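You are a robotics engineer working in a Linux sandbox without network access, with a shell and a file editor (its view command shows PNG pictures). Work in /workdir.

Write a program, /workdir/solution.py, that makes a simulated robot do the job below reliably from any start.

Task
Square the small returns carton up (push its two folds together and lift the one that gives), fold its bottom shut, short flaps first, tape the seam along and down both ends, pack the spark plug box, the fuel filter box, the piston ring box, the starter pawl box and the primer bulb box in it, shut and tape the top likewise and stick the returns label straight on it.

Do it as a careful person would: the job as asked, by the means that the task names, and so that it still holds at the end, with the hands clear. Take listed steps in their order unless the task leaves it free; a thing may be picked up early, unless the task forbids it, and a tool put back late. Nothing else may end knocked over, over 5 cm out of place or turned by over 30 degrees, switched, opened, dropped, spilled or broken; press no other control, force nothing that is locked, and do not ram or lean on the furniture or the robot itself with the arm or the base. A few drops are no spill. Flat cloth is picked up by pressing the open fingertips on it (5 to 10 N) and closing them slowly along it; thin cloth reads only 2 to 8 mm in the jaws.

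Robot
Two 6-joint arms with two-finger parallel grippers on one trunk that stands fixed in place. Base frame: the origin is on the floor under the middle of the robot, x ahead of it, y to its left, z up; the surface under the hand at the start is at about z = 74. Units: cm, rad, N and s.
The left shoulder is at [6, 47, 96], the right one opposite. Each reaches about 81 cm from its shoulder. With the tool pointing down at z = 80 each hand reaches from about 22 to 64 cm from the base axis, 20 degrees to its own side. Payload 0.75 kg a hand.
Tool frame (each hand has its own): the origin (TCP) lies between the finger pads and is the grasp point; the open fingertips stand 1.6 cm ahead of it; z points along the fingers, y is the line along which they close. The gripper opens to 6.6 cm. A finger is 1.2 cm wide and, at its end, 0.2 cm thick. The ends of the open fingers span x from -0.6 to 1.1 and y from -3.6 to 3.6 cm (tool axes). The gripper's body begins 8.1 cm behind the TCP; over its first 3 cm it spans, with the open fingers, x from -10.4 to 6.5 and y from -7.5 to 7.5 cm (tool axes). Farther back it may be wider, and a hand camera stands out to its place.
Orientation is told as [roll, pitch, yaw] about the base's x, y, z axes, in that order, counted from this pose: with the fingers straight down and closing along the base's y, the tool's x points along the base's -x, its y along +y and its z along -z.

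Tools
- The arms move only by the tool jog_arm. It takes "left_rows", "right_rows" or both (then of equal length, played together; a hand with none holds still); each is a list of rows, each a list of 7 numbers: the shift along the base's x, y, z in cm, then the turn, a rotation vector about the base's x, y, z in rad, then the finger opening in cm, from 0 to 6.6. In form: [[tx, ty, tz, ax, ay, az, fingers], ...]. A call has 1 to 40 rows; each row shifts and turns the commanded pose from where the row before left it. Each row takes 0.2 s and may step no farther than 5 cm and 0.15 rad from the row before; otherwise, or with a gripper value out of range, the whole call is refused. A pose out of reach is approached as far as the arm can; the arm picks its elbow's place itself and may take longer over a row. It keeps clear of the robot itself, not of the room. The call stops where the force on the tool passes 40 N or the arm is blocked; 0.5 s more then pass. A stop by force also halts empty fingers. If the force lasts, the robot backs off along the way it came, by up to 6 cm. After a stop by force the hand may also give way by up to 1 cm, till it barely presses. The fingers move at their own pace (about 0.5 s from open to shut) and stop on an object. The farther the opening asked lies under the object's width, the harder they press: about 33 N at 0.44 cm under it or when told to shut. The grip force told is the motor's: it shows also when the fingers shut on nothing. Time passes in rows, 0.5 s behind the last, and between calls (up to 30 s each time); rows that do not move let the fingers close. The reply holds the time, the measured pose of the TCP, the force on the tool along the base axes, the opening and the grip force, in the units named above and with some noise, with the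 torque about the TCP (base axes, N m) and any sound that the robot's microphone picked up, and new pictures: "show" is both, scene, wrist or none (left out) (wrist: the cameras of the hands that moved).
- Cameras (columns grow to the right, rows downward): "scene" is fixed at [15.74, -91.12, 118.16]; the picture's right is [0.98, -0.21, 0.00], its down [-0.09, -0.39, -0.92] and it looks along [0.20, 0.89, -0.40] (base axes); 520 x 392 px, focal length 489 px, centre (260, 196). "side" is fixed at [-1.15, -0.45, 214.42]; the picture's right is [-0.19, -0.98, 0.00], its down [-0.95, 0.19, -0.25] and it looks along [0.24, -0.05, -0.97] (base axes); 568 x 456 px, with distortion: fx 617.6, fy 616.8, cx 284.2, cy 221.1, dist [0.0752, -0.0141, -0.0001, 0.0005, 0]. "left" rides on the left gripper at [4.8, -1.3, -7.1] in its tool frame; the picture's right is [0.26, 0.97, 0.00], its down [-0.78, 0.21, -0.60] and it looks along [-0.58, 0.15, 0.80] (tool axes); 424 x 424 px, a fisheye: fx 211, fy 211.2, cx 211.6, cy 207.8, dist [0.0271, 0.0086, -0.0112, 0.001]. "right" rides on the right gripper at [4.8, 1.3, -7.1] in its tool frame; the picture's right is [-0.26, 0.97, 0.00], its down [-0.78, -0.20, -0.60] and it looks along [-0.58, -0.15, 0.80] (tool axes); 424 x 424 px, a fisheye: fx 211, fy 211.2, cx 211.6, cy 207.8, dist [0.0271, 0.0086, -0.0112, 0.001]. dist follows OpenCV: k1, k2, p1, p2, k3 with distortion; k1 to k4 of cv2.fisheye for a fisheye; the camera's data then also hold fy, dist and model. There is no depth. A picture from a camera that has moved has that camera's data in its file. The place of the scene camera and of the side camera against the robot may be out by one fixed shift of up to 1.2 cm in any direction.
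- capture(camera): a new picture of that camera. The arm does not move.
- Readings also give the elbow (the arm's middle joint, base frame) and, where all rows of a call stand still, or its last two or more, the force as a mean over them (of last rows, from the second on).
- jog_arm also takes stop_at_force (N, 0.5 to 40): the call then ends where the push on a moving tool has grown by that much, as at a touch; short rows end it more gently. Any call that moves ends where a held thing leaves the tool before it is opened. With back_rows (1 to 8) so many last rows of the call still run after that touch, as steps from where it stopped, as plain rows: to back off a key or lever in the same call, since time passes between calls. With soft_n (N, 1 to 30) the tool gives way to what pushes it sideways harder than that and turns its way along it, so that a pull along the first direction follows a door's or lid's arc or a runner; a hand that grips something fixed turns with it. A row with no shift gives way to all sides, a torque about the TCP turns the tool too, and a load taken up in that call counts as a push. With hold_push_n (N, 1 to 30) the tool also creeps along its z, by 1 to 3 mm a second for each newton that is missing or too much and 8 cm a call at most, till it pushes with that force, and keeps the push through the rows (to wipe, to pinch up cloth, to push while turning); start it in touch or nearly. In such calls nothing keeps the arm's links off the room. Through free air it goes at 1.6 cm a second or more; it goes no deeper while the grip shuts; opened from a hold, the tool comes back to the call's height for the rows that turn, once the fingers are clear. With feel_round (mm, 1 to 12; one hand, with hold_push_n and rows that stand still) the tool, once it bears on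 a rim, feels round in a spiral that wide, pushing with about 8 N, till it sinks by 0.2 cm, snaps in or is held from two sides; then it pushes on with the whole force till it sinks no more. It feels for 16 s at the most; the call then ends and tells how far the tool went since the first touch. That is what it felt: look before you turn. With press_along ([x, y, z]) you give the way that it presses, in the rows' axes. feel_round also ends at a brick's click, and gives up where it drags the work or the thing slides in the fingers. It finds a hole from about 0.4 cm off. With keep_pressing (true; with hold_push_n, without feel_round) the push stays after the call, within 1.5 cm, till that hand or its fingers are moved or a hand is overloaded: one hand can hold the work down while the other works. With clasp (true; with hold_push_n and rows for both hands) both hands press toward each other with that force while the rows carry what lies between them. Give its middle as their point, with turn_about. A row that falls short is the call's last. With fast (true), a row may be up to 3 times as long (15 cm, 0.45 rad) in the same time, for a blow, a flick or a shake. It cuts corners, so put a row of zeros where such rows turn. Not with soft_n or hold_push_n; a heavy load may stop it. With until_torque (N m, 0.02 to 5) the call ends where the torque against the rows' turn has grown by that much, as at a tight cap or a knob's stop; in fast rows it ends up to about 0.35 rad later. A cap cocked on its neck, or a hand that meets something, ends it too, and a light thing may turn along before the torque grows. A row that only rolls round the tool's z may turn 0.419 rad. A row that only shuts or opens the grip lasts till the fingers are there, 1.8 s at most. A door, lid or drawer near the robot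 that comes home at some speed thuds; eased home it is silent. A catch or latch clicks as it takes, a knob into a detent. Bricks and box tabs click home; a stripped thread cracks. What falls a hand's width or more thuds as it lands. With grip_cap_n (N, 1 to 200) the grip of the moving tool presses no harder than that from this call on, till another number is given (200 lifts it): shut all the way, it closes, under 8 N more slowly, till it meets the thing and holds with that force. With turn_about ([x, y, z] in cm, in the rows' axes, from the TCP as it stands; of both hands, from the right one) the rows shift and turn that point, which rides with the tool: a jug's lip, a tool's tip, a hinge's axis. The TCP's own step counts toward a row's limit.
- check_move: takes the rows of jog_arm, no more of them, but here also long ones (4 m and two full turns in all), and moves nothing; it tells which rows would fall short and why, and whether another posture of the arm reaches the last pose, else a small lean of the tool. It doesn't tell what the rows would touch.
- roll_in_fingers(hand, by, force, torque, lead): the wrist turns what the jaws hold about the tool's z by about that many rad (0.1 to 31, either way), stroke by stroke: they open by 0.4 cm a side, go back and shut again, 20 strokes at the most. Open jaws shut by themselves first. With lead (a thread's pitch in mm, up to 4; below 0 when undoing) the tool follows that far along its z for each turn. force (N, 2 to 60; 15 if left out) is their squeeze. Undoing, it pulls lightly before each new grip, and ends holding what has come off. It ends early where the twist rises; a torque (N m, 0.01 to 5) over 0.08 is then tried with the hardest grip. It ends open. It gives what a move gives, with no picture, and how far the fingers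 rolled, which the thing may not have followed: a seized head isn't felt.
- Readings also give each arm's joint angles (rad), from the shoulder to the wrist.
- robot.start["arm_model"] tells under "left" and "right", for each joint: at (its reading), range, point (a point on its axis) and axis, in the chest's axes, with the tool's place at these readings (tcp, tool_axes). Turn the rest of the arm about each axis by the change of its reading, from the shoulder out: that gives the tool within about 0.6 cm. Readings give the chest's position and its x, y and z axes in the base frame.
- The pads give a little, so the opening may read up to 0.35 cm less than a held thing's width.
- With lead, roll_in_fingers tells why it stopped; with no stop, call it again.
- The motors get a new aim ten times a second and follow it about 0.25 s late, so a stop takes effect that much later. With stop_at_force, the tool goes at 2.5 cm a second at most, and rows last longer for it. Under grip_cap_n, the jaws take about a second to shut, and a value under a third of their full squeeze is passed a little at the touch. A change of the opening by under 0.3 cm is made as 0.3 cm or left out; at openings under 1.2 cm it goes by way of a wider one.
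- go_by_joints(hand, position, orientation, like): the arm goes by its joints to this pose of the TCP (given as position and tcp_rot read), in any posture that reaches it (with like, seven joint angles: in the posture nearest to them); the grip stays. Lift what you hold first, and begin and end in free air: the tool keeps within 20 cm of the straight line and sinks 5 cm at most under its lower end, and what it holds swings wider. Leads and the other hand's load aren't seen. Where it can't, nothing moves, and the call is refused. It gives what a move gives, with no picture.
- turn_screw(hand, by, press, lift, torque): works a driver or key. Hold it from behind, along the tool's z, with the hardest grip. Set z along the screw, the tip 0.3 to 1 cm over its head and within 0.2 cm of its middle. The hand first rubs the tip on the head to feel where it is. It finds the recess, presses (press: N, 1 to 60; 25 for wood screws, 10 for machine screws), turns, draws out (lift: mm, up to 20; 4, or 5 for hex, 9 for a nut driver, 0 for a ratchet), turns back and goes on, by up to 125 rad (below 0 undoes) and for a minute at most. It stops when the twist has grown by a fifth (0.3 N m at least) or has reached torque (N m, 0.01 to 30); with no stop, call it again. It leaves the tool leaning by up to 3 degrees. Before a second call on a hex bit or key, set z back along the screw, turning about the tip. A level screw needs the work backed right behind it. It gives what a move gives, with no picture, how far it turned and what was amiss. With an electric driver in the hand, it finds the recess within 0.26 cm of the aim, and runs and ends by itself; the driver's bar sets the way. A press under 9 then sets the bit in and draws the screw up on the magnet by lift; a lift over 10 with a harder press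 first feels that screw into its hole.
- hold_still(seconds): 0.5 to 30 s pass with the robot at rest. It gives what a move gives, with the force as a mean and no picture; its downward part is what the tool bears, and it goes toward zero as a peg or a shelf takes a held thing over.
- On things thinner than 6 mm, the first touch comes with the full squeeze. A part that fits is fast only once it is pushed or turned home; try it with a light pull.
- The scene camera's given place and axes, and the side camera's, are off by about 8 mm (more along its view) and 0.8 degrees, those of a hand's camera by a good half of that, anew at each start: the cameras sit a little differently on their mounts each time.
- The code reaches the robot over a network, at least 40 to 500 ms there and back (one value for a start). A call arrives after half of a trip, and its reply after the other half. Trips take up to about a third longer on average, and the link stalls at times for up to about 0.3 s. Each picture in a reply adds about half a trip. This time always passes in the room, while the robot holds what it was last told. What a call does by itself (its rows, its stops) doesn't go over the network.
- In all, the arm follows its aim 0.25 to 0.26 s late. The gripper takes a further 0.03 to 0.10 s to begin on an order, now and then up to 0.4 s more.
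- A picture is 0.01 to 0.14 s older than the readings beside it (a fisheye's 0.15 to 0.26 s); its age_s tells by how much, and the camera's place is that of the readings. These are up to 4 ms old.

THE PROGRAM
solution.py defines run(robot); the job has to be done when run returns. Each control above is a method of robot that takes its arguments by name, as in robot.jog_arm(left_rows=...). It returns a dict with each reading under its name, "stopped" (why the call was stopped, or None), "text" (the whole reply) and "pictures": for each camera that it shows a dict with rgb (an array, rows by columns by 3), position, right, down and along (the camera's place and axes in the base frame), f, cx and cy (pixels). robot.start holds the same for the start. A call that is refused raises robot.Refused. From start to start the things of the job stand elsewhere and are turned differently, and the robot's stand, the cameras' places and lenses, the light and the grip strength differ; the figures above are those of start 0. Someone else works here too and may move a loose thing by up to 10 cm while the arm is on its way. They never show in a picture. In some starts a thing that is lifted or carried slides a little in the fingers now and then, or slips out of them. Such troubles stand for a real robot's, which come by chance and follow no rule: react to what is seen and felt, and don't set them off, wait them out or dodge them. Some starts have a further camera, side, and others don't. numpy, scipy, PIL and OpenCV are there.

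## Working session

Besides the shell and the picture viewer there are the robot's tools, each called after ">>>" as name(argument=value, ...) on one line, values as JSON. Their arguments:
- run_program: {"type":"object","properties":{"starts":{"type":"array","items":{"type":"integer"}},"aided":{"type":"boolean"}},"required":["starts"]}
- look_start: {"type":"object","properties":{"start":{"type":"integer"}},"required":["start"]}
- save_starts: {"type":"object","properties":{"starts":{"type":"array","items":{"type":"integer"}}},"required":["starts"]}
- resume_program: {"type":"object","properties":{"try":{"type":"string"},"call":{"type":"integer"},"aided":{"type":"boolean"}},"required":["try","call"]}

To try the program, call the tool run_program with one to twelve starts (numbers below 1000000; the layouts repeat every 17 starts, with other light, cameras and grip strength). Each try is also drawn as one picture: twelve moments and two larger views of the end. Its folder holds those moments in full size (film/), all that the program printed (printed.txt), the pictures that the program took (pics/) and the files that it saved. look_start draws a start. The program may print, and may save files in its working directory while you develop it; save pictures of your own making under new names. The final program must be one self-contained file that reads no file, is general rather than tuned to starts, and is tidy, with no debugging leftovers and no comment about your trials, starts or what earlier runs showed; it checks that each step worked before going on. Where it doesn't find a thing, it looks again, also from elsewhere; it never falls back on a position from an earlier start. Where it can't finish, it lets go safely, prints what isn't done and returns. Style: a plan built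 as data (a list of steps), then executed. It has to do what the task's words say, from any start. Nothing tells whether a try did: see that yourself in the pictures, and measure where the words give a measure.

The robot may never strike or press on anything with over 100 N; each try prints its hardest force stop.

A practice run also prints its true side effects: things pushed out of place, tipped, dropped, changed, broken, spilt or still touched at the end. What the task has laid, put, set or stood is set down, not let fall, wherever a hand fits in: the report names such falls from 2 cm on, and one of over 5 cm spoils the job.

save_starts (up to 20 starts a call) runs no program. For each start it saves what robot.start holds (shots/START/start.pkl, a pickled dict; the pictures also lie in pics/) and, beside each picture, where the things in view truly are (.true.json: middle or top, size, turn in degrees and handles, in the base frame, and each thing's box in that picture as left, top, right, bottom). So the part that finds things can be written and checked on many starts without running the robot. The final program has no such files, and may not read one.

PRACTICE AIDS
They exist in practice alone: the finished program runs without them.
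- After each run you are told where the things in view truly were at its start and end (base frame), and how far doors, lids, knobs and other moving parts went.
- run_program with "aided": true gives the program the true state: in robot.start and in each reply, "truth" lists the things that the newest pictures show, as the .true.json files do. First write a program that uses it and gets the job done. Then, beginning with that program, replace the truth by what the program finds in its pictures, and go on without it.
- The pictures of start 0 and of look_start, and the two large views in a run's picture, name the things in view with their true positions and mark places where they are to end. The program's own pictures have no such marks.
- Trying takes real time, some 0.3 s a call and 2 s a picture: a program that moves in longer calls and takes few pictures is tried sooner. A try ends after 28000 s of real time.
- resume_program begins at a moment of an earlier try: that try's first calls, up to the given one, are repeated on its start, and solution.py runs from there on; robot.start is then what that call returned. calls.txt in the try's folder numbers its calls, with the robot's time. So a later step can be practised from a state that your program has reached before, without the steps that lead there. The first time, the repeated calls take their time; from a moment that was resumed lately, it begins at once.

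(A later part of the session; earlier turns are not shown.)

```bash
cd /workdir && cat src/e_steps.py src/f_plan.py
```

```text
# ---------------------------------------------------------------- squaring the carton up

STANDING = MAT + HINGE['long'] + FLAP  # the height of the carton's middle when it stands on its open flaps
UPRIGHT = MAT + RIM  # and when it stands on its shut bottom
SEAM = 122  # the way that the seam runs while both hands and the tape gun work on it
UPSIDE_DOWN = np.column_stack([EY, EX, -EZ])


class Job:
    """What the robot knows."""

    def __init__(self, robot):
        self.hands = Hands(robot, self.obstacles)
        self.eyes = Eyes(self.hands)
        self.carton = None
        self.gun_home = None
        self.gun_tilt = 0
        self.held = None

    @property
    def spot(self):
        """Where on the mat the carton is worked on: clear of the board behind it, and within reach."""
        x = self.eyes.mat[0]
        return vec(x - np.interp(x, (36, 48), (0.5, 5.5)), 2.5, 0)

    def obstacles(self):
        return self.eyes.obstacles() + (list(self.carton.panels().values()) if self.carton else [])

    def look(self):
        self.carton = self.eyes.carton(self.carton)
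        return self.carton

    def parked(self, hand):
        """The hand stands back from the carton, with its camera on it."""
        z = leaning(heading(62 * SIDE[hand]), 45)
        return self.spot + 86 * EZ - 29 * z, tool(z, x=-EZ), OPEN

    def park(self, *hands):
        self.hands.swing(**{hand: self.parked(hand) for hand in hands or HANDS})


def get_ready(job):
    job.eyes.calibrate()
    job.carton = job.eyes.flat_carton()


def slide_carton(job):
    """Both hands press on the flat carton and slide it to the middle of the mat."""
    H, goal = job.hands, vec(max(job.spot[0], job.eyes.mat[0] - 3), job.eyes.mat[1] - 1, 0)

    def on_top(p, yaw, height):
        n = heading(yaw)
        return {h: (vec(*(p - SIDE[h] * 11 * n)[:2], MAT + 1 + height), tool(leaning(SIDE[h] * n, 25), x=-SIDE[h] * n), OPEN) for h in HANDS}

    for attempt in range(4):
        c = job.carton
        yaw = azimuth(c.seam)
        if norm((c.p - goal)[:2]) < 1.5 + 0.3 * attempt and abs(yaw - 90) < 4 + attempt:
            return
        H.swing(**on_top(c.p, yaw, 8))
        H.move(**on_top(c.p, yaw, 1))
        H.move(**on_top(c.p, yaw, -0.5 - 0.2 * attempt), step=0.6, wait=2)
        H.move(**on_top(goal, 90, -0.5 - 0.2 * attempt), step=0.7, turn=0.03, wait=1)
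        H.move(**on_top(goal, 90, 8))
        job.look()
    raise Failed('the flat carton does not slide')


def on_short_wall(c, hand, along_wall, lean, press):
    """Open fingertips on a short wall, so far from its front edge, with the tool leaning toward its back edge."""
    middle, out, along, _ = c.wall(hand)
    x = out * sind(lean) - along * cosd(lean)
    return middle + out * (BOARD - press) + along * (along_wall - SHORT / 2) + 0.6 * x, tool(-out * cosd(lean) - along * sind(lean), x=x), OPEN


def askew(c, leans=(4, 4), press=0.3):
    """The hold in which the two hands work the walls against each other."""
    return {'left': on_short_wall(c, 'left', 3.5, leans[0], press), 'right': on_short_wall(c, 'right', 12.5, leans[1], press)}


def push_folds(job):
    """The left fingertips stop one fold while the right ones push and lift the other, till the carton lies open."""
    H, c = job.hands, job.carton
    n = c.seam
    fold, axes = vec(*(c.p + (LONG + SHORT) / 2 * n)[:2], MAT), np.column_stack([n, EZ, np.cross(n, EZ)])

    def at_folds(angle, shift, radius, gap, lift=0.0):
        left = tool(leaning(-n, np.interp(angle, (15, 50), (26, 35))), x=n)
        right = tool(leaning(n, np.interp(angle, (2, 30, 50), (35, 45, 60))), x=-n)
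        wall, out = EZ * sind(angle) - n * cosd(angle), -n * sind(angle) - EZ * cosd(angle)
        edge = fold - (LONG + shift) * n + BOARD * EZ + radius * wall + np.interp(angle, (20, 50), (0, BOARD)) * out
        return {'left': (fold + n * (gap - shift + 0.6 * left[:, 0] @ n) + EZ * (lift - 0.25 - 0.6 * left[2, 0]), left, OPEN),
                'right': (edge + 0.6 * right[:, 0] + EZ * lift, right, OPEN)}

    def lying(angle, shift):
        return Carton(fold - n * (shift + LONG / 2) + BOARD * EZ + SHORT / 2 * (EZ * sind(angle) - n * cosd(angle)), axes, angle)

    def on_walls(angle, shift, left_at, right_at, left_tilt, right_tilt, press=0.2):
        k = lying(angle, shift)
        return {'left': on_short_wall(k, 'left', left_at, angle - left_tilt, press),
                'right': on_short_wall(k, 'right', right_at, 180 - angle - right_tilt, press)}

    H.move(**at_folds(2, 0, 16, 1, 5))
    H.settle(**at_folds(2, 0, 16, 1, 1.2))
    H.move(**at_folds(2, 0, 16, 1), step=0.5)
    H.move(**at_folds(2, 0, 14.4, -0.5), step=0.4, wait=1)
    H.follow([at_folds(*row) for row in ((8, 0, 14.3, -0.5), (15, 0.2, 14.2, -0.5), (25, 0.8, 14.2, -0.3), (40, 2.5, 14.5, -0.2),
                                         (50, 4, 14.7, -0.2))], step=0.8, wait=1)
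    job.carton = lying(50, 4)
    if job.look().angle < 30:
        raise Failed('the fold does not lift')
    H.follow([on_walls(*row) for row in ((50, 4, 1, 14.8, 38, 60), (50, 4, 3.5, 14.8, 42, 62), (65, 5.5, 3.5, 14.8, 50, 70),
                                         (80, 7, 3.5, 14.8, 55, 85), (90, 8, 3.5, 12.5, 60, 85), (100, 8, 3.5, 12.5, 64, 76, 0.3))], step=0.8, wait=1)
    job.carton = lying(100, 8)
    if job.look().angle < 75:
        raise Failed('the carton does not open')
    job.carton = lying(100, 8)


def standing(middle, angle, tip=90):
    """The carton with its short walls facing the two hands, tipped so far from lying to standing bottom up."""
    return Carton(middle, rot(EY, tip - 90) @ rot(EZ, 90 - angle) @ UPSIDE_DOWN, angle)


def stand_up(job):
    """Lifts the open carton between the hands and stands it on its top flaps."""
    H, c = job.hands, job.carton
    spot = job.spot + (STANDING + 0.1) * EZ
    high = spot + 5 * EZ
    H.follow([askew(Carton(c.p + 3 * EZ, c.R, 100), (36, 4)), askew(standing(high, 100, 0))], step=1.0, turn=0.06, wait=1)
    H.follow([askew(standing(high, 100, tip)) for tip in range(15, 91, 15)] + [askew(standing(spot, 100))], step=1.0, turn=0.08, wait=1)
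    H.move(**askew(standing(spot, 100), press=-5), step=0.8)
    H.shift(**{hand: -3 * SIDE[hand] * EY + 16 * EZ for hand in HANDS})
    job.park()
    job.carton = standing(spot, 70)
    job.look()


def astride_folds(c, off):
    """The open fingers astride the two upright folds, with one fingertip on each of a fold's walls."""
    poses, width = {}, 5.2
    for hand in HANDS:
        middle, out, short, _ = c.wall(hand)
        long, short = SIDE[hand] * c.seam, -SIDE[hand] * short
        fold = middle - short * SHORT / 2 - (long + short) * BOARD / sind(c.angle)
        most = azimuth(shoulder(hand) - fold) - 7 if hand == 'left' else 133
        way = SIDE[hand] * heading(np.clip(azimuth(c.seam) + c.angle / 2 + np.interp(c.angle, (60, 135), (0, -9)), 100, most))
        R = tool(leaning(way, 72), x=EZ)
        a, b = np.linalg.lstsq(np.column_stack([long, -short]), R[:, 1] * (width + 0.1), rcond=None)[0]
        poses[hand] = *within_reach(hand, fold + (abs(a) * long + abs(b) * short) / 2 - (off + 0.2) * way + 2.0 * EZ, R), width
    return poses


def square_up(job):
    """Pushes the two folds together well past square and holds them, so that the carton springs back to square."""
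    H, spot = job.hands, job.spot + STANDING * EZ

    def skewed(angle, share=1.0):
        seam = 106 - azimuth(vec(LONG + SHORT * cosd(angle), SHORT * sind(angle), 0))
        seam = azimuth(c.seam) + (seam - azimuth(c.seam)) * share
        return Carton(c.p + (spot - c.p) * share, rot(EZ, seam - 90) @ UPSIDE_DOWN, angle)

    for press in (0.4, 0.8, 1.2):
        c = job.carton
        H.swing(**{hand: (*within_reach(hand, p + 3 * EZ - 4 * SIDE[hand] * EY, R), grip) for hand, (p, R, grip) in astride_folds(c, 5).items()})
        H.settle(**astride_folds(c, 5), tolerance=0.4)
        H.move(**astride_folds(c, 0), step=1.2)
        H.follow([astride_folds(skewed(c.angle + (135 - c.angle) * t, min(1, 1.6 * t)), -press) for t in np.linspace(0.1, 1, 10)], step=0.8, wait=1)
        H.call('hold_still', seconds=30)
        H.follow([astride_folds(skewed(angle), 0) for angle in (125, 115, 105, 95, 88)] + [astride_folds(skewed(88), 5)], step=0.8)
        H.shift(**{hand: 5 * EZ - 5 * SIDE[hand] * EY - 2 * EX for hand in HANDS})
        job.park()
        job.carton = skewed(95)
        if job.look().angle > 84:
            return
    raise Failed('the carton does not stay square')


# ---------------------------------------------------------------- carrying the carton

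def posed(c, middle, turn=0.0, roll=0.0):
    """The carton moved to this middle, turned so far on the spot and rolled so far about the base's y."""
    moved = copy.deepcopy(c)
    moved.p, moved.R = middle, rot(EY, roll) @ rot(EZ, turn) @ c.R
    return moved


def by_walls(c, walls, press):
    """Shut fingertips on the middles of two opposite walls."""
    poses = {}
    for hand, wall in zip(HANDS, walls):
        middle, out, _, _ = c.wall(wall)
        way = SIDE[hand] * heading(90 + 0.28 * wrap(azimuth(out) - 90, 180))
        R = tool(leaning(way, 55), x=-EZ)
        poses[hand] = *within_reach(hand, middle + out * (BOARD - press + 0.6 * abs(R[:, 0] @ out) + 0.2 * abs(R[:, 1] @ out)) + 2.5 * EZ, R), 0
    return poses


def turn_carton(job, seam, half_round=False):
    """Slides the carton round between two fingertips, a quarter turn at a time, till it stands on its spot with its seam this way."""
    H = job.hands
    left = wrap(seam - azimuth(job.carton.seam), 180) - 180 * half_round
    for attempt in range(7):
        c = job.carton
        if abs(left) < 3 + attempt and norm((c.p - job.spot)[:2]) < 1.5 + 0.3 * attempt:
            job.carton = c.facing(seam)
            return
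        options = []
        for pair in (('left', 'right'), ('front', 'back')):
            walls = sorted(pair, key=lambda wall: -c.wall(wall)[1][1])
            line = azimuth(c.wall(walls[0])[1])
            turn = np.clip(line + left, 38, 138) - line
            options.append((abs(left - turn) + 0.1 * abs(line - 90) + 1000 * (not 34 < line < 142), turn, walls))
        _, turn, walls = min(options)
        goal = job.spot + c.p[2] * EZ
        path = [posed(c, c.p + (goal - c.p) * t + 0.2 * EZ, turn * t) for t in np.linspace(0, 1, 10)]
        end = posed(c, goal, turn)
        H.swing(**{hand: (*within_reach(hand, p + 9 * EZ, R), 0) for hand, (p, R, _) in by_walls(c, walls, -4).items()})
        H.settle(**by_walls(c, walls, -2))
        H.move(**by_walls(c, walls, 0.5), step=0.6, wait=1)
        H.follow([by_walls(k, walls, 0.5) for k in path + [end]], step=1.0, wait=1)
        H.move(**by_walls(end, walls, -3), step=0.8)
        H.move(**{hand: within_reach(hand, p + 9 * EZ, R) for hand, (p, R, _) in by_walls(end, walls, -4).items()})
        job.park()
        job.carton = end
        left -= turn + wrap(azimuth(job.look().seam) - azimuth(c.seam) - turn)
    raise Failed('the carton does not turn')


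def clasp(c, press, pitch=0.0):
    """Fingertips one above the other on each short wall, the tools square to them but pitched down so far."""
    poses = {}
    for hand in HANDS:
        middle, out, along, _ = c.wall(hand)
        R = rot(np.cross(out, EZ), pitch) @ tool(-out, x=-along)
        poses[hand] = middle + out * (BOARD - press + 1.75 * sind(pitch)) + 2.0 * c.R[:, 2], R, 3.5
    return poses


def turn_over(job):
    """Lifts the carton, rolls it over about its seam and sets it down on its taped bottom."""
    H, c = job.hands, job.carton
    turn, high = 90 - azimuth(c.seam), job.spot + (STANDING + 4.5) * EZ
    H.swing(**{hand: (p + 12 * EZ, R, grip) for hand, (p, R, grip) in clasp(c, -5).items()})
    H.settle(**clasp(c, -2.5))
    H.move(**clasp(c, 0.7), step=0.6, wait=1)
    path = [posed(c, c.p + 2 * EZ)] + [posed(c, high, turn, roll) for roll in range(0, 181, 15)] + [posed(c, job.spot + (UPRIGHT + 3) * EZ, turn, 180)]
    down = posed(c, job.spot + (UPRIGHT - 0.1) * EZ, turn, 180)
    H.follow([clasp(k, 0.7) for k in path] + [clasp(down, 0.7, 16)], step=1.0, turn=0.07, wait=1)
    H.move(**clasp(down, -3, 16), step=0.7)
    H.shift(**{hand: -3 * SIDE[hand] * EY + 16 * EZ for hand in HANDS})
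    job.park()
    job.carton = down
    job.look()


# ---------------------------------------------------------------- the flaps

def fold_short_flaps(job):
    """Folds both short flaps well past shut and holds them there, so that they stay shut."""
    H = job.hands

    def on_flaps(angle, off=0.0):
        poses = {}
        for hand in HANDS:
            (hinge, way, normal), (_, out, along, _) = c.flap(hand, c.up, angle), c.wall(hand)
            away = along * np.sign(along @ c.across)
            R = tool(leaning(-out, np.interp(angle, (0, 60, 90, 150), (35, 22, 22, 2))) + 0.15 * away, x=-away)
            poses[hand] = *within_reach(hand, hinge + way * 3.7 + normal * (0.35 + off) + away * 1.5, R), 0
        return poses

    for goal in (155, 160, 165):
        c = job.carton
        start = min(c.flaps[hand, c.up] for hand in HANDS)
        H.swing(**{hand: (*within_reach(hand, p + 7 * EZ, R), 0) for hand, (p, R, _) in on_flaps(start, 2.5).items()})
        H.settle(**on_flaps(start, 2.5))
        H.follow([on_flaps(angle) for angle in np.linspace(start, goal, 16)], step=1.0, wait=1)
        H.call('hold_still', seconds=30)
        H.follow([on_flaps(angle) for angle in np.linspace(goal, 60, 6)], step=1.5)
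        H.move(**{hand: within_reach(hand, H[hand].aim[0] + 8 * EZ, H[hand].aim[1]) for hand in HANDS})
        job.park()
        c.flaps.update({(hand, c.up): 90 for hand in HANDS})
        c = job.look()
        if min(c.flaps[hand, c.up] for hand in HANDS) > 87:
            return
    raise Failed('the short flaps do not stay shut')


def on_long_flaps(c, angle, off, tilt, inside=False):
    """Shut fingers on the outside, or the inside, of both long flaps."""
    poses = {}
    for hand in HANDS:
        wall = c.long_wall(hand)
        (hinge, way, normal), out = c.flap(wall, c.up, angle), c.wall(wall)[1]
        R = tool(leaning(-out, tilt), x=-out if inside else out)
        side = -1 if inside else 1
        poses[hand] = *within_reach(hand, hinge + way * (5.8 if inside else 5.2) + side * normal * (BOARD / 2 + off + 0.6 * abs(R[:, 0] @ normal)), R), 0
    return poses


def fold_long_flaps(job):
    """Folds both long flaps down on the short ones; they spring back about half way."""
    H = job.hands
    for goal in (92, 97, 102):
        c = job.carton
        walls = [c.long_wall(hand) for hand in HANDS]
        start = min(c.flaps[wall, c.up] for wall in walls)
        tilt = lambda angle: np.interp(angle, (-30, 0, 90), (62, 48, 40))
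        H.swing(**{hand: (*within_reach(hand, p + 6 * EZ, R), 0) for hand, (p, R, _) in on_long_flaps(c, start, 4, tilt(start)).items()})
        H.settle(**on_long_flaps(c, start, 1.5, tilt(start)))
        H.follow([on_long_flaps(c, angle, 0, tilt(angle)) for angle in np.linspace(start, goal, 12)], step=1.0, wait=1)
        H.call('hold_still', seconds=30)
        H.follow([on_long_flaps(c, angle, 0, tilt(angle)) for angle in np.linspace(goal, 25, 5)], step=1.5)
        H.move(**{hand: within_reach(hand, H[hand].aim[0] + 6 * EZ, H[hand].aim[1]) for hand in HANDS})
        job.park()
        c.flaps.update({(wall, c.up): 52 for wall in walls})
        c = job.look()
        if min(c.flaps[wall, c.up] for wall in walls) > 42:
            return
    raise Failed('the long flaps do not fold')


def spread_flaps(job):
    """Bends the long top flaps outward, to make room for a hand in the carton."""
    H, c = job.hands, job.carton
    H.swing(**{hand: (*within_reach(hand, p + 6 * EZ, R), 0) for hand, (p, R, _) in on_long_flaps(c, 0, 3, 22, True).items()})
    H.settle(**on_long_flaps(c, 0, 3, 22, True))
    H.follow([on_long_flaps(c, angle, 0, 22, True) for angle in np.linspace(0, -60, 7)], step=1.0, wait=1)
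    H.follow([on_long_flaps(c, angle, 0.5, 22, True) for angle in (-35, -10)], step=1.5)
    H.move(**{hand: within_reach(hand, H[hand].aim[0] + 8 * EZ, H[hand].aim[1]) for hand in HANDS})
    job.park()
    c.flaps.update({(c.long_wall(hand), 1): -28 for hand in HANDS})
    job.look()


# ---------------------------------------------------------------- taping

GUN_HELD = (ROLLER - GUN_GRASP) * vec(1, -1, -1), np.diag([1.0, -1, -1])  # the roller's place and the gun's axes in the hand


def gun_axes(travel, lean):
    """The gun nose down, its handle leaning so far the way that it travels."""
    nose, side = -EZ * cosd(lean) - travel * sind(lean), EZ * sind(lean) - travel * cosd(lean)
    return np.column_stack([nose, side, np.cross(nose, side)])


def holding(job, roller, axes):
    """The right hand's pose that puts the gun's roller at this place."""
    p, R = job.held
    return roller - axes @ R.T @ p, axes @ R.T


def rearing(job, share):
    """The gun on its way from lying at its place to standing on its nose, which rests on the table all the while."""
    p, G = job.gun_home
    rim = p + G @ (ROLLER - GUN_HALF * EZ)
    rim = rim - share * max(0, rim[0] - 66) * EX
    G = between((rim, rot(G[:, 0], job.gun_tilt) @ G), (rim, gun_axes(heading(165), 40)), share)[1]
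    return holding(job, vec(rim[0], rim[1], TABLE + ROLLER_RADIUS * norm(G[:2, 2])) + GUN_HALF * G[:, 2], G)


def gun_aloft(job):
    p, G = job.gun_home
    nose = p + G @ ROLLER
    return holding(job, vec(min(nose[0] - 8, 58), nose[1] + 2, 84), gun_axes(heading(150), 5))


def take_gun(job):
    """Takes the gun by its handle, with the wrist bent back as the taping needs it, and rears it up on its nose to lift it."""
    H = job.hands
    job.gun_home, job.held, job.gun_tilt = job.eyes.gun(), GUN_HELD, 0
    at, R = rearing(job, 0)
    while not all(-2.98 < inverse('right', at - back * R[:, 2], R, bent=True)[0][3] - H['right'].offset[3] < 0 for back in (0, 6, 14)):
        job.gun_tilt += 1
        at, R = rearing(job, 0)
    H.swing(right=(at - 14 * R[:, 2], R), bent=True)
    H.settle(right=(at - 6 * R[:, 2], R, 4.2))
    H.settle(right=(at - 0.6 * R[:, 2],), step=1.5)
    H.move(right=(at,), wait=1)
    H.move(right=(at, R, 0), wait=4)
    H['right'].load = GUN_MASS / 2, job.held[0] * 0.45
    H.move(right=[rearing(job, share) for share in np.linspace(0.1, 1, 10)], step=1.5, turn=0.06, wait=1)
    H['right'].load = GUN_MASS, job.held[0] * 0.45
    H.move(right=gun_aloft(job), step=2, turn=0.06)
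    H.settle(right=holding(job, vec(50, -24, 94), gun_axes(heading(125), -10)), step=2.5, turn=0.08, tolerance=0.3)
    job.held = job.eyes.held_gun(job.held)


def return_gun(job):
    H = job.hands
    H.settle(right=holding(job, vec(50, -24, 94), gun_axes(heading(125), -10)), step=2.5, turn=0.08, tolerance=0.3)
    job.held = job.eyes.held_gun(job.held)
    H.settle(right=gun_aloft(job), step=2.5, turn=0.08, tolerance=0.3)
    p, R = rearing(job, 1)
    H.move(right=(p + 2 * EZ, R), step=2, turn=0.06)
    H.move(right=(p, R), step=0.6)
    H['right'].load = GUN_MASS / 2, job.held[0] * 0.45
    H.move(right=[rearing(job, share) for share in np.linspace(0.9, 0, 10)], step=1.5, turn=0.06, wait=1)
    H['right'].load = EMPTY
    H.move(right=(None, None, 5.0), wait=3)
    H.shift(right=-14 * H['right'].aim[1][:, 2])
    job.park('right')


def hold_seam(job):
    """The left fingertips press both long flaps shut, toward the seam's near end."""
    H, c = job.hands, job.carton
    R = tool(leaning(-c.seam, 35), x=c.seam)
    at = c.top + 8.3 * c.seam + 0.25 * EZ
    H.swing(left=(at + 9 * EZ, R, OPEN))
    H.settle(left=(at + 6.5 * EZ,))
    H.move(left=(at - 2.2 * EZ,), step=0.8, wait=1)


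class Roller:
    """Steers the gun's roller in the seam's plane: s along the seam from its middle, h above the carton's top."""

    def __init__(self, job):
        self.job, self.hands, self.top, self.seam = job, job.hands, job.carton.top, job.carton.seam
        self.snug = job.hands['right'].opening

    def pose(self, s, h, lean):
        return holding(self.job, self.top + s * self.seam + h * EZ, gun_axes(self.seam, lean))

    def where(self):
        p, R = self.hands['right'].pose
        d = p + R @ self.job.held[0] - self.top
        return vec(d @ self.seam, d[2])

    def go(self, *points, step=0.5):
        self.hands.move(right=[self.pose(*point) for point in points], step=step, turn=0.05, wait=1)
        return self.where()

    def press(self, face, way, lean, bends, slide=vec(0, 0)):
        """Presses the roller on a face, with the arm giving way by more and more cm, until the tape is heard to stick; tells the aim that does it."""
        aim, bend, depth = face, 0, 0
        for k, wanted in enumerate(bends):
            depth += wanted - bend
            aim = face + depth * way + k * slide
            bend = (aim - self.go((*aim, lean))) @ way
            if self.hands.heard('rip') or self.hands['right'].opening > self.snug + 0.04:
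                break
        return aim


def tape_seam(job):
    """Rolls the tape up the far end and along the seam to beyond its middle, and cuts it off."""
    H, roller = job.hands, Roller(job)
    end, r = LONG / 2 + BOARD, ROLLER_RADIUS
    H.move(right=[roller.pose(-end - 7, 8, -15), roller.pose(-end - 6, 0, -40)], step=2, turn=0.06)
    H.settle(right=roller.pose(-end - 3, -3.6, -57), step=1.5, turn=0.06, tolerance=0.3)
    H.heard('rip')
    for h in (-4.4, -2.4, -0.5):
        roller.go((-end - r - 0.8, h + 0.6, -57))
        s, h = roller.press(vec(-end - r, h), vec(1, 0), -57, (1.1, 1.4, 1.7, 2.0), vec(0, -0.1))
        roller.go((-end - r - 0.8, h, -57))
    roller.go((-end - r - 0.5, 2, -50), (-end + 0.6, 2.4, -8))
    s, h = roller.press(vec(-end + 0.6, r), vec(0, -1), -8, (1.4, 1.8, 2.2))
    h -= 0.9
    roller.go((-6, h, -8), (2.2, h, -6))
    H.move(right=[roller.pose(2.2, 4, -6), roller.pose(-9, 6, -8)], step=1.0, turn=0.06)
    H.shift(left=5 * EZ, step=1.0)
    job.park('left')


# ---------------------------------------------------------------- packing

TILT = 24  # of the tool about its closing line while it packs, so that its cameras clear the carton
# For each box: the hand that packs it, and its place along the seam and away from that hand's long wall.
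SLOTS = {'piston ring box': ('right', -5.3, 4.2), 'starter pawl box': ('right', 5.0, 3.8), 'primer bulb box': ('right', 0.0, 4.7),
         'fuel filter box': ('left', -3.3, 3.2), 'spark plug box': ('left', 1.3, 2.5)}


def pack_box(job, name):
    H, c = job.hands, job.carton
    hand, s, t = SLOTS[name]
    p, axes, size = job.eyes.box(name)
    depth = min(1.9, size[2] - 0.55)
    far = SIDE[hand] * c.across
    options = []
    for way in (axes[:, 0], -axes[:, 0]):
        R = tool(leaning(way, TILT), x=-way)
        at = p + (size[2] / 2 - depth) * EZ + way * max(0, 4.2 - t) * 0.7
        solved = [inverse(hand, at + up * EZ, R) for up in (0, 4, 10)]
        options.append((min(min(margin, q[4] - 0.15, 0.3) for q, margin in solved) - abs(wrap(azimuth(way) - azimuth(far))) / 2000, at, R, way))
    _, at, R, way = max(options, key=lambda option: option[0])
    wide = min(OPEN, size[1] + 2.0)
    H.swing(**{hand: (*within_reach(hand, at + 10 * EZ, R), wide)})
    H.settle(**{hand: (at + 3.5 * EZ, R)})
    H.settle(**{hand: (at, R)}, step=1.2)
    H.move(**{hand: (at, R, 0)}, wait=4)
    inside = R.T @ (p - at)
    H.move(**{hand: within_reach(hand, at + 20 * EZ, R)})
    roll = rot(np.cross(c.seam, EZ), 3.3 * s)
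    R = roll @ tool(leaning(far, TILT), x=-far)
    rest = vec(*c.p[:2], MAT + 2 * BOARD + size[2] / 2 + abs(sind(3.3 * s)) * size[1] / 2 + 0.3) + s * c.seam + t * far
    at = rest - R @ inside
    H.swing(**{hand: within_reach(hand, at - 21 * R[:, 2], R)})
    H.settle(**{hand: within_reach(hand, at - 12 * R[:, 2], R)})
    H.move(**{hand: (at, R)}, step=1.2, wait=1)
    H.move(**{hand: (at, R, min(OPEN, size[1] + 0.9))}, wait=3)
    H.move(**{hand: [within_reach(hand, at - k * R[:, 2], R) for k in (6, 12, 21)]}, step=2)
    job.park(hand)
    job.look()

# ---------------------------------------------------------------- the plan

PLAN = [
    ('get ready', get_ready),
    ('slide', slide_carton),
    ('open', push_folds),
    ('stand', stand_up),
    ('square', square_up),
    ('short1', fold_short_flaps),
    ('swing', turn_carton, SEAM),
    ('long1', fold_long_flaps),
    ('gun1', take_gun),
    ('hold1', hold_seam),
    ('tape1', tape_seam),
    ('back1', return_gun),
    ('round1', turn_carton, SEAM, True),
    ('gun1b', take_gun),
    ('hold1b', hold_seam),
    ('tape1b', tape_seam),
    ('back1b', return_gun),
    ('straight', turn_carton, 90),
    ('over', turn_over),
    ('swing2', turn_carton, SEAM),
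    ('spread', spread_flaps),
    *((name, pack_box, name) for name in SLOTS),
    ('short2', fold_short_flaps),
    ('long2', fold_long_flaps),
    ('gun2', take_gun),
    ('hold2', hold_seam),
    ('tape2', tape_seam),
    ('back2', return_gun),
    ('round2', turn_carton, SEAM, True),
    ('gun2b', take_gun),
    ('hold2b', hold_seam),
    ('tape2b', tape_seam),
    ('back2b', return_gun),
]
```

```bash
cd /workdir && cat dev/aid.py dev/truth_eyes.py dev/cap.py dev/x3.py dev/vload.py mk.sh dry.sh mock.py
```

```text
import pickle, glob, os, time
np.set_printoptions(precision=1, suppress=True, linewidth=200)
class Log:
    calls = 0; free = False; near = {}; truth = {}; joints = []; loud = True
_call = Hands.call
def call(self, name, **a):
    r = _call(self, name, **a); Log.calls += 1; Log.last = r if 'left_tcp_rot' in r else {**Log.last, **r}
    for t in r.get('truth') or []: Log.truth[t['name'].replace('small returns ', '')] = t
    if name in ('jog_arm', 'go_by_joints'):
        s = []
        for h in HANDS:
            if h + '_rows' in a or a.get('hand') == h:
                A = self[h]; (p, R), (q, S) = A.aim, A.pose
                if not MOCK:
                    with open('/workdir/state/joints.log', 'ab') as f: pickle.dump((Log.calls, h, inverse(h, *A.sent, A.joints)[0], A.joints, A.force, r[h + '_moment'], A.load, A.q, A.offset), f)
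                s.append('%s%s e%s r%.0f lag%.1f F%s o%.2f' % (h[0], q, q - p, math.degrees(norm(rotvec(S @ R.T))), norm(A.sent[0] - A.told[0]), np.round(A.force).astype(int), A.opening))
        extra = [l for l in r['text'].split('\n') if not l.startswith(('time', 'left_', 'right_', 'chest', 'left joints', 'right joints', 'truth', 'stops so far', 'stopped in'))]
        if Log.loud or r['stopped'] or extra: print('#%d' % Log.calls, ' '.join(s), r['stopped'] or '', ' | '.join(extra)[:200])
    return r
Hands.call = call
_solve = Hands.solve
def solve(self, hand, pose, near):
    q, m = inverse(hand, *pose, near)
    if m < 0 or np.abs(q - near).max() > 0.7: print('WARN', hand, pose[0], 'margin %.2f' % m, near, q)
    return _solve(self, hand, pose, near)
Hands.solve = solve

_swing = Hands.swing
def swing(self, **k):
    Log.rooms = []; t = time.process_time(); r = _swing(self, **k)
    if len(Log.rooms) > 1: print('   detour', len(Log.rooms), '%.1f -> %.1f' % (Log.rooms[0], max(Log.rooms)), '%.1fs' % (time.process_time() - t))
    return r
_room = Hands.room
def room(self, *a):
    Log.rooms.append(_room(self, *a)); return Log.rooms[-1]
Hands.room = room
Hands.swing = swing

def peek(job, *cams):
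    Log.truth = {}
    for c in cams or ('scene',): job.hands.call('capture', camera=c)
def true_carton(job, *cams):
    peek(job, *cams); T = Log.truth; c = job.carton
    if MOCK: return c
    seam0 = azimuth(c.seam)
    for w in ('left', 'right', 'back'):
        t = T.get('carton %s wall' % w)
        if t and c.angle > 30:
            if (np.array(t['centre']) - c.p) @ c.wall(w)[1] < 0: c = c.facing(seam0 + 180)
            break
    ang = [t['now'] if 'back' not in n else 180 - t['now'] for n, t in T.items() if n.endswith(' wall')]
    if ang: c.angle = float(np.mean(ang))
    for w in WALLS:
        for e, en in ((-1, 'bottom'), (1, 'top')):
            t = T.get('carton %s %s flap' % (w, en))
            if t: c.flaps[w, e] = t['now']
    p0, R0 = c.p, c.R
    def res(x):
        c.p, c.R = p0 + x[:3], turned(x[3:]) @ R0; r = list(x * 1e-3); P = c.panels()
        for w in WALLS:
            t = T.get('carton %s wall' % w if w != 'front' else 'carton')
            if t and w != 'front': r += list(P[w].p - t['centre'])
            for e, en in ((-1, 'bottom'), (1, 'top')):
                t = T.get('carton %s %s flap' % (w, en))
                if t: r += list(c.flap(w, e)[0] - t['pivot']) + list(P[w, e].p - t['centre'])
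        return r
    r = least_squares(res, np.zeros(6)); res(r.x)
    print('   CARTON#%d' % Log.calls, c.p, 'x az %.1f el %.1f' % (azimuth(c.R[:, 0]), math.degrees(math.asin(c.R[2, 0]))), 'z', np.round(c.R[:, 2] * 100).astype(int), 'angle %.1f' % c.angle,
          ' '.join('%s%s%d' % (w[0], 'bt'[e > 0], a) for (w, e), a in c.flaps.items() if abs(a) > 0.5), 'fit %.2f' % np.abs(r.fun).max(),
          [(n, {k: v for k, v in t.items() if k not in ('name', 'box')}) for n, t in T.items() if 'tape' in n and 'gun' not in n] or '')
    return c.facing(seam0)

def key(r): return '%08.2f_%s' % (r['time'], '_'.join('%.0f' % v for v in (*r['left_position'], *r['right_position'])))
MOCK = False
def run(robot):
    Log.last = robot.start
    for t in robot.start.get('truth') or []: Log.truth[t['name'].replace('small returns ', '')] = t
    done = -1
    if robot.start['time'] > 0.5:
        fs = sorted(glob.glob('/workdir/state/*.pkl'), key=lambda f: (f.split('/')[-1][:-4] != key(robot.start), abs(float(f.split('/')[-1][:8]) - robot.start['time']), -os.path.getmtime(f)))
        state, name, Log.calls = pickle.load(open(fs[0], 'rb'))
        print('resumed after', name, fs[0].split('/')[-1], key(robot.start))
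        job = Job(robot); thaw(job, state)
        done = [s[0] for s in PLAN].index(name)
    else:
        job = Job(robot)
    Log.hands = job.hands; Log.job = job; Log.sent0 = {h: job.hands[h].sent for h in HANDS}
    for name, step, *args in PLAN[done + 1:]:
        try: step(job, *args)
        except Failed as e: print('FAILED', name, e); return
        if MOCK: print('==', name, ' '.join('%s%.1f' % kv for kv in Log.near.items() if kv[1] < 2)); Log.near = {}; continue
        job.hands.call('hold_still', seconds=0.5)
        print('== %s: call %d t%.0f' % (name, Log.calls, Log.last['time']))
        if name == STOP: pickle.dump((freeze(job), name, Log.calls), open('/workdir/state/%s.pkl' % key(Log.last), 'wb')); return
        pickle.dump((freeze(job), name, Log.calls), open('/workdir/state/%s.pkl' % key(Log.last), 'wb'))
def pack(v):
    if type(v).__name__ in globals() and type(v) is globals()[type(v).__name__] and hasattr(v, '__dict__'):
        return ('@', type(v).__name__, {k: pack(x) for k, x in v.__dict__.items() if k not in ('robot', 'obstacles')})
    if isinstance(v, dict): return {k: pack(x) for k, x in v.items()}
    if isinstance(v, list): return [pack(x) for x in v]
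    return v
def unpack(v):
    if isinstance(v, tuple) and len(v) == 3 and isinstance(v[0], str) and v[0] == '@':
        o = object.__new__(globals()[v[1]]); o.__dict__.update({k: unpack(x) for k, x in v[2].items()}); return o
    if isinstance(v, dict): return {k: unpack(x) for k, x in v.items()}
    if isinstance(v, list): return [unpack(x) for x in v]
    return v
def freeze(job): return pack(job)
def thaw(job, state):
    robot = job.hands.robot; job.__dict__.update(unpack(state).__dict__); job.hands.robot = robot; job.hands.obstacles = job.obstacles; job.eyes.hands = job.hands
    for a in job.hands.arms.values():
        a.read(robot.start); a.__dict__.setdefault('cargo', np.zeros((0, 3))); a.__dict__.setdefault('adrift', False)
        if isinstance(a.bias, tuple):
            a.sent = a.sent[0] + a.bias[0], a.sent[1] @ a.bias[1]; a.bias = np.zeros(6); a.load = EMPTY; a.driven = a.q

def true_gun(job, prior, *cams):
    peek(job, *cams)
    if MOCK: return None
    for c in ('side', 'scene', 'left', 'right'):
        if 'red tape gun' not in Log.truth: job.hands.call('capture', camera=c)
    t = Log.truth.get('red tape gun')
    if not t: print('   no gun in truth'); return None
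    c = np.array(t['centre'], float); h = np.array(t['handles'][0], float)
    def res(x):
        G = turned(x) @ prior
        return [*((c + G @ vec(-9.34, -1.70, 0) - h) / 0.05), (math.degrees(math.acos(np.clip(G[2, 2], -1, 1))) - t.get('tilt', 0)) / 0.3,
                wrap(azimuth(G[:, 0]) - t['yaw']) / 0.3 * math.hypot(G[0, 0], G[1, 0]), *(x / 0.5)]
    return c, turned(least_squares(res, vec(0.01, 0.01, 0.01)).x) @ prior

_go = Roller.go
def go(self, *points, **k):
    m = _go(self, *points, **k); job = self.job
    if MOCK: print('#', points[-1], job.hands['right'].q)
    if MOCK or not TRACE: return m
    mz = job.hands['right'].pose[1][:, 2] @ Log.last['right_moment']
    t = true_gun(job, job.hands['right'].pose[1] @ job.held[1], 'side')
    tr = t[0] + t[1] @ ROLLER - self.top if t else vec(0, 0, 0)
    print('     cmd', np.array(points[-1]), 'kin %.2f %.2f lat %.2f' % (*m, (job.hands['right'].pose[0] + job.hands['right'].pose[1] @ job.held[0] - self.top) @ np.cross(EZ, self.seam)), 'dq', np.degrees(job.hands['right'].joints + job.hands['right'].offset - job.hands['right'].q), 'true %.2f %.2f lat %.2f' % (tr @ self.seam, tr[2], tr @ np.cross(EZ, self.seam)), 'Mz %.2f sh %.1f' % (mz, weight_moments('right', job.hands['right'].q, job.hands['right'].load)[1]))
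    if TRACE > 1:
        class J: pass
        j = J(); j.hands = job.hands; j.carton = copy.deepcopy(job.carton); true_carton(j, 'scene', 'side')
    return m
Roller.go = go
TRACE = 0
STOP = 'label2'
_row_to = Arm.row_to
def row_to(self, q, grip):
    if MOCK:
        def low(k, v): Log.near[k] = min(Log.near.get(k, 99), v)
        h = self.hand; p, R = forward(h, q); e, w, _ = links(h, q); mat = Log.job.eyes.mat
        pts = p + hand_points(grip) @ R.T
        low('pitch', 10 * abs(q[4])); low('lim', 10 * min((q - LOW).min(), (HIGH - q).min())); low('reach', 60.3 - norm(w - shoulder(h)))
        low('sh', 14 - weight_moments(h, q, self.load)[1])
        back = pts[hand_points(grip)[:, 2] < -6]
        B = rot(EY, 30)
        for n, s in (('plat', Solid(vec(-13, 0, 63.3), np.eye(3), (60, 160, 40))), ('table', Solid(mat + vec(21, 0, -10.2), np.eye(3), (80, 200, 20))),
                     ('board', Solid(mat + vec(18, 0, 0) + 15 * B[:, 2], B, (0.5, 42, 30))), ('feeder', Solid(mat + vec(15, 33, 3.6), np.eye(3), (14, 14, 7.5)))):
            low(n, min(s.distance(back).min(), s.distance(np.array([e, (e + w) / 2, w])).min() - 3))
        if self.load[0] == 0 and not (h == 'right' and q[4] < 0): 
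            g = (back - mat - vec(12, -31.5, 2.7)) @ rot(EZ, 10)
            low('gun', min(Solid((-9.3, -1.7, 0), np.eye(3), (12, 2.2, 3.4)).distance(g).min(), np.maximum(np.hypot(g[:, 0] - 2.9, g[:, 1] - 0.7) - 5.5, g[:, 2] - 2.9).min()))
        o = Log.hands['left' if h == 'right' else 'right']; op = o.aim[0] + hand_points(o.grip)[::2] @ o.aim[1].T
        low('hands', np.linalg.norm(pts[::2, None] - op, axis=-1).min())
    return _row_to(self, q, grip)
Arm.row_to = row_to
class Eyes:
    def __init__(self, hands): self.hands = hands; self.home = None
    def calibrate(self):
        H = self.hands
        H['left'].offset = np.radians([-0.9, .1, -.8, 4.25, -.45, 2.3]); H['left'].mount = vec(*np.radians([.12, -.4, -.07]), -.43, .33, .4)
        H['right'].offset = np.radians([1.3, 0, 0, -3.25, -3.0, 5.05]); H['right'].mount = vec(*np.radians([-.15, -.2, .02]), -.65, -.03, .45)
        for h in HANDS: sent = H[h].sent; H[h].rest(); H[h].sent = sent
        self.mat = vec(MATX, float(__import__('os').environ.get('MATY', 0.7)), MAT)
    def obstacles(self):
        B, mat = rot(EY, 30), self.mat
        return [Solid(vec(-13, 0, 63.3), np.eye(3), (60, 160, 40)), Solid(mat + vec(21, 0, -10.2), np.eye(3), (80, 200, 20)),
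                Solid(mat + vec(18, 0, 0) + 15 * B[:, 2], B, (0.5, 42, 30)), Solid((59.5, 34.8, 77.7), rot(EZ, -53), (12, 12, 7.5)),
                Solid(mat + vec(12, -31.5, 2.7), rot(EZ, 10), (30, 12, 5.8))]
    def flat_carton(self):
        return self.carton(Carton(vec(MATX + 2, -4, 75), np.column_stack([EY, EZ, EX]), 2))
    def carton(self, c):
        class J: pass
        j = J(); j.hands = self.hands; j.carton = copy.deepcopy(c)
        if MOCK and c.angle < 5 and Log.calls > 3: j.carton.p = vec(max(Log.job.spot[0], MATX - 3), self.mat[1] - 1, 75)
        if not MOCK:
            for h in HANDS: self.hands.call('capture', camera=h)
        return true_carton(j, 'scene', 'side')
    def gun(self):
        prior = self.mat + vec(12.1, -31.6, 2.7), rot(EZ, 10)
        return (true_gun(self, prior[1], 'scene') if self.home else None) or prior
    def held_gun(self, held):
        self.home = True
        q, S = self.hands['right'].pose
        t = true_gun(self, S @ held[1], 'scene')
        if t is None: return held
        held = S.T @ (t[0] + t[1] @ ROLLER - q), S.T @ t[1]
        print('   held', held[0], np.degrees(rotvec(held[1] * vec(1, -1, -1))))
        return held
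    def box(self, name):
        if MOCK: t = [t for t in pickle.load(open('/workdir/shots/0/boxes.pkl', 'rb')) if t['name'] == name][0]
        else: peek(self, 'scene', 'side'); t = Log.truth[name]
        return np.array(t['centre'], float), rot(EZ, t['yaw']), BOXES[name]
MATX = float(__import__('os').environ.get('MATX', 42.1))
def aimed(hand, azimuth_, lean, spin, distance):
    s = SIDE[hand]; z = leaning(heading(s * azimuth_), lean)
    return vec(42, 0, MAT) - distance * z, rot(z, s * spin) @ tool(z, x=-EZ), OPEN
def over(hand, x, y, z, toward):
    m = vec(1, SIDE[hand], 1)
    return vec(x, y, z) * m, tool(leaning(toward * m, 8), x=-EX), OPEN
SHOTS = []
def shoot(job, tag, *hands):
    for h in hands or HANDS:
        r = job.hands.call('capture', camera=h)
        SHOTS.append(dict(tag=tag, hand=h, picture=r['pictures'][h], joints={k: job.hands[k].joints for k in HANDS}, told={k: job.hands[k].told for k in HANDS}, opening={k: job.hands[k].opening for k in HANDS}, truth=r.get('truth')))
def tour(job):
    H = job.hands; job.eyes.mat = vec(38, 2, MAT)
    for *a, bent in ((35, 40, 0, 26, False), (110, 25, -60, 26, False), (95, 55, 30, 34, False), (95, 55, -150, 34, True), (35, 40, -120, 26, True), (35, 40, 90, 26, True)):
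        H.swing(bent=bent, **{h: aimed(h, *a) for h in HANDS}); shoot(job, 'tour')
    for a in ((36, -35, 100, EY), (50, -33, 97, EX)):
        H.swing(**{h: over(h, *a) for h in HANDS}); shoot(job, 'survey')
def things(job):
    H = job.hands
    T = dict(Log.truth)
    if MOCK: T = {t['name']: t for t in pickle.load(open('/workdir/shots/0/boxes.pkl', 'rb'))}
    for names in (('primer bulb box', 'fuel filter box'), ('piston ring box', 'spark plug box'), ('starter pawl box', 'returns label')):
        goals = {}
        for name in names:
            if name not in T: print('no', name); continue
            t = T[name]; p = np.array(t['centre'], float); hand = 'left' if p[1] > 0 else 'right'
            if 'label' in name:
                way = heading(t['yaw'] + 90); z = leaning(way, 15)
                goals[hand] = *within_reach(hand, p - 3 * way - 10 * z, tool(z, x=-way)), OPEN; continue
            opts = []
            for way in (heading(t['yaw']), -heading(t['yaw'])):
                R = tool(leaning(way, 24), x=-way); at = p - 11 * R[:, 2]; q, m = inverse(hand, at, R)
                opts.append((min(m, q[4] - 0.15), at, R))
            goals[hand] = *within_reach(hand, *max(opts, key=lambda o: o[0])[1:]), OPEN
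        H.swing(**goals); shoot(job, 'near', *goals)
    if not MOCK and 'red tape gun' in T and 'returns label' in T:
        t = T['red tape gun']; job.gun_home, job.held, job.gun_tilt = (np.array(t['centre'], float), rot(EZ, t['yaw'])), GUN_HELD, 8
        at, R = rearing(job, 0)
        t = T['returns label']; way = heading(t['yaw'] + 90); end = np.array(t['centre']) - 5.7 * way
        S = tool(leaning(way, 65), x=np.cross(way, EZ))
        H.swing(right=(at - 14 * R[:, 2], R), left=(end - 7 * S[:, 2] + 3 * EZ, S), bent=True); shoot(job, 'bent')
def save(job):
    if not MOCK: pickle.dump((SHOTS, Log.truth), open('shots.pkl', 'wb'))
def guarded(f):
    def g(job):
        try: f(job)
        except Failed as e: print('FAILED', f.__name__, e)
    return g
PLAN = [('tour', guarded(tour)), ('things', guarded(things)), ('save', save)]

def snap(job, *cams):
    Log.truth = {}
    for c in cams: job.hands.call('capture', camera=c)
    print('   LABEL', [(n, {k: v for k, v in t.items() if k not in ('name', 'box')}) for n, t in Log.truth.items() if 'label' in n and 'feeder' not in n])

def label1(job):
    H = job.hands
    p, way = vec(57.4, 33.2, 81.5), heading(37)
    end = p - 5.7 * way
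    # look from above with the left, then watch with the right
    z = leaning(way, 20)
    H.swing(left=(end + 10 * EZ - 3 * way, tool(z, x=-way), OPEN))
    snap(job, 'left')
    R = tool(leaning(way, 68), x=np.cross(way, EZ))
    near = None
    H.swing(left=(end - 5 * R[:, 2] + 12 * EZ, R), bent=True)
    H.settle(left=(end - 2 * way, R, 2.5))
    snap(job, 'left', 'right')
    H.settle(left=(end + 1.5 * way,), step=1.0, tolerance=0.1)
    snap(job, 'left', 'right')
    H.move(left=(None, None, 0), wait=4)
    snap(job, 'left', 'right')
    H.move(left=(end + 1.5 * way + 5 * EZ,), step=0.7, wait=1)
    H.move(left=(end + 1.5 * way + 12 * EZ,), step=1, wait=1)
    snap(job, 'left')
PLAN.append(('label1', label1))

def label2(job):
    H = job.hands
    job.park('right')
    c = job.look()
    way = -c.seam
    R = tool(leaning(way, 80), x=np.cross(way, EZ))
    mid = c.top - 3.4 * c.across + 1.0 * c.seam
    at = mid - 4.2 * way
    print('   goal', mid, azimuth(way) - 90)
    H.swing(left=(at + 9 * EZ + 1.0 * way, R), bent=True)
    S = tool(leaning(heading(75), 30), x=-EZ)
    H.swing(right=(mid + 8 * EZ + 9 * way - 4 * c.across, S, OPEN))
    H.settle(left=(at + 5.8 * EZ + 1.0 * way, R))
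    snap(job, 'left', 'right', 'side')
    H.move(left=[(at + 4.3 * EZ + 1.0 * way,), (at + 3 * EZ + 0.5 * way,)], step=0.5, wait=1)
    snap(job, 'left', 'right')
    H.move(left=(at + 1.8 * EZ + 0.2 * way,), step=0.5, wait=1)
    snap(job, 'left', 'right', 'scene')
    S = tool(leaning(-way, 25), x=way)
    p = mid + 4.3 * way + 0.25 * EZ
    H.settle(right=(p + 2.5 * EZ, S, 4.5))
    H.move(right=(p - 0.8 * EZ,), step=0.6, wait=1)
    snap(job, 'left', 'right')
    p = mid + 2 * way + 0.25 * EZ
    H.move(right=[(H['right'].aim[0] + 2 * EZ,), (p + 1.2 * EZ,), (p - 0.8 * EZ,)], step=0.6, wait=1)
    snap(job, 'left', 'right')
    H.move(left=(at + 2.6 * EZ + 0.2 * way, R, 1.6), wait=3)
    snap(job, 'left', 'right')
    H.move(left=(at + 2.6 * EZ - 1 * way,), step=0.4, wait=1)
    snap(job, 'left', 'right')
    H.move(left=(at + 2.6 * EZ - 4 * way,), step=0.5, wait=1)
    snap(job, 'left', 'right')
    H.shift(left=6 * EZ - 2 * way, right=6 * EZ)
    job.park()
    snap(job, 'left', 'right', 'scene', 'side')
PLAN.append(('label2', label2))
import pickle, glob, time, sys, os
for _f in ['a_geometry', 'b_arms', 'c_carton'] + [os.path.basename(f)[:-3] for f in sorted(glob.glob('/workdir/src/d[12]_*.py'))]: exec(compile(open('/workdir/src/%s.py' % _f).read(), _f, 'exec'))
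np.set_printoptions(precision=2, suppress=True, linewidth=200)
def arm_of(s, h, cal=None):
    a = object.__new__(Arm); a.hand = h; a.joints = s['joints'][h]; a.told = s['told'][h]; a.opening = s['opening'][h]
    a.calibrate(cal[h] if cal else FLAWS * 0); return a
def shots(start): return pickle.load(open(glob.glob('/workdir/runs/05[789]_start%d/shots.pkl' % start)[0], 'rb'))
def bgr(v, gamma=1): return np.uint8(255 * np.clip((np.exp(v.tone) - 10) / 255, 0, 1) ** gamma)[..., ::-1].copy()
def sheet(ims, cols, name='a'):
    H, W = max(i.shape[0] for i in ims), max(i.shape[1] for i in ims)
    ims = [cv2.copyMakeBorder(i, 0, H - i.shape[0], 0, W - i.shape[1], 0) for i in ims]; ims += [ims[0] * 0] * (-len(ims) % cols)
    cv2.imwrite('/workdir/view/%s.png' % name, np.vstack([np.hstack(ims[i:i + cols]) for i in range(0, len(ims), cols)]))
def view_of(s, cal):
    v = View(arm_of(s, s['hand'], cal), s['picture']); v.blank_hands(arm_of(s, [h for h in HANDS if h != s['hand']][0], cal)); return v
def overlay(v, parts, crop=None, scale=2, mask=True, gamma=0.8, centre=None):
    im = bgr(v, gamma)
    if mask: im[(v.clear < .5) & ((np.indices(v.clear.shape).sum(0) % 4) == 0)] = (255, 0, 255)
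    im = cv2.resize(im, None, fx=scale, fy=scale, interpolation=cv2.INTER_CUBIC)
    if parts:
        px = v.project(seen_marks(v, parts, list(parts))[0](parts))
        for p in px: cv2.circle(im, tuple(np.rint((p + .5) * scale - .5).astype(int)), 1 if scale > 1.4 else 0, (255, 255, 0), -1)
    if crop:
        c = (v.project(np.mean([p.p for p in parts.values()], 0) if centre is None else centre) * scale).astype(int); n = int(crop * scale); c = np.clip(c - n // 2, 0, len(im) - n); im = im[c[1]:c[1] + n, c[0]:c[0] + n]
    return im
#!/bin/bash
cat src/a_geometry.py src/b_arms.py src/c_carton.py "$@" dev/aid.py > solution.py
for m in "36.5 -2" "36.5 7" "48.5 -2" "48.5 7"; do set -- $m; echo "--- $m"; MATX=$1 MATY=$2 python mock.py - 2>&1 | grep -vE '^#|^WARN' | cut -c1-150 | awk '/^==/{if (NF>2 && $2 !~ /b$/) {$1=""; printf "%s;", $0}; next} {print "\n" $0}'; echo; done
"""kinematic dry run of solution.py:  python mock.py [state-key-prefix]"""
import sys,pickle,glob,numpy as np,os
from scipy.spatial.transform import Rotation as Rot
import solution as S
S.MOCK=True; S.Log.loud=len(sys.argv)>2
class R:
    class Refused(Exception): pass
    def __init__(s):
        s.start=pickle.load(open('shots/0/start.pkl','rb')); s.t=0
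        s.q={h:np.delete(np.array(s.start[h+'_joint angles']),2) for h in S.HANDS}; s.g={h:6.6 for h in S.HANDS}
        if len(sys.argv)>1 and sys.argv[1]!='-':
            f=max((f for f in glob.glob('state/*.pkl') if pickle.load(open(f,'rb'))[1]==sys.argv[1]),key=os.path.getmtime)
            j=S.unpack(pickle.load(open(f,'rb'))[0]); s.t=float(f[6:14])
            for h in S.HANDS: s.q[h]=j.hands[h].q-j.hands[h].offset; s.g[h]=j.hands[h].grip
            s.start={**s.start,**s.reply()}
        s.c=None
    def reply(s):
        r=dict(time=s.t,stopped=None,text='',pictures={})
        for h in S.HANDS:
            p,M=S.forward(h,s.q[h])
            r.update({h+'_position':p-M@S.TIP,h+'_tcp_rot':Rot.from_matrix(M@S.DOWN).as_euler('xyz'),h+'_joint angles':np.insert(s.q[h],2,0),h+'_contact_force':[0,0,0],h+'_opening':s.g[h],h+'_gripper_force':0,h+'_moment':[0,0,0]})
        return r
    def jog_arm(s,**k):
        A=S.Log.hands
        if s.c is None: s.c={h:S.inverse(h,*S.Log.sent0[h],s.q[h])[0] for h in S.HANDS}
        for h in S.HANDS:
            for row in k.get(h+'_rows',[]):
                assert np.linalg.norm(row[:3])<=5 and np.linalg.norm(row[3:6])<=0.15 and 0<=row[6]<=6.6,row
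                p,M=S.forward(h,s.c[h]); M2=Rot.from_rotvec(row[3:6]).as_matrix()@M
                s.c[h]=S.inverse(h,p-M@S.TIP+row[:3]+M2@S.TIP,M2,s.c[h])[0]; s.g[h]=row[6]
                m=S.weight_moments(h,s.q[h],A[h].load); b=0.92*(S.FRICTION+S.LOADED*abs(m)); z=s.c[h]+S.SAG*m; s.q[h]=np.clip(s.q[h],z-b,z+b)
        s.t+=0.5+0.2*len(k.get('left_rows',k.get('right_rows'))); return s.reply()
    def go_by_joints(s,hand,position,orientation,like):
        s.c[hand]=np.delete(np.array(like),2); s.q[hand]=s.c[hand].copy(); return s.reply()
    def capture(s,camera): return dict(time=s.t,pictures={camera:s.start.get('pictures',{}).get(camera)},text='',stopped=None)
    def check_move(s,**k): return dict(text='',stopped=None)
    def hold_still(s,seconds): s.t+=seconds; return s.reply()
S.run(R())
```

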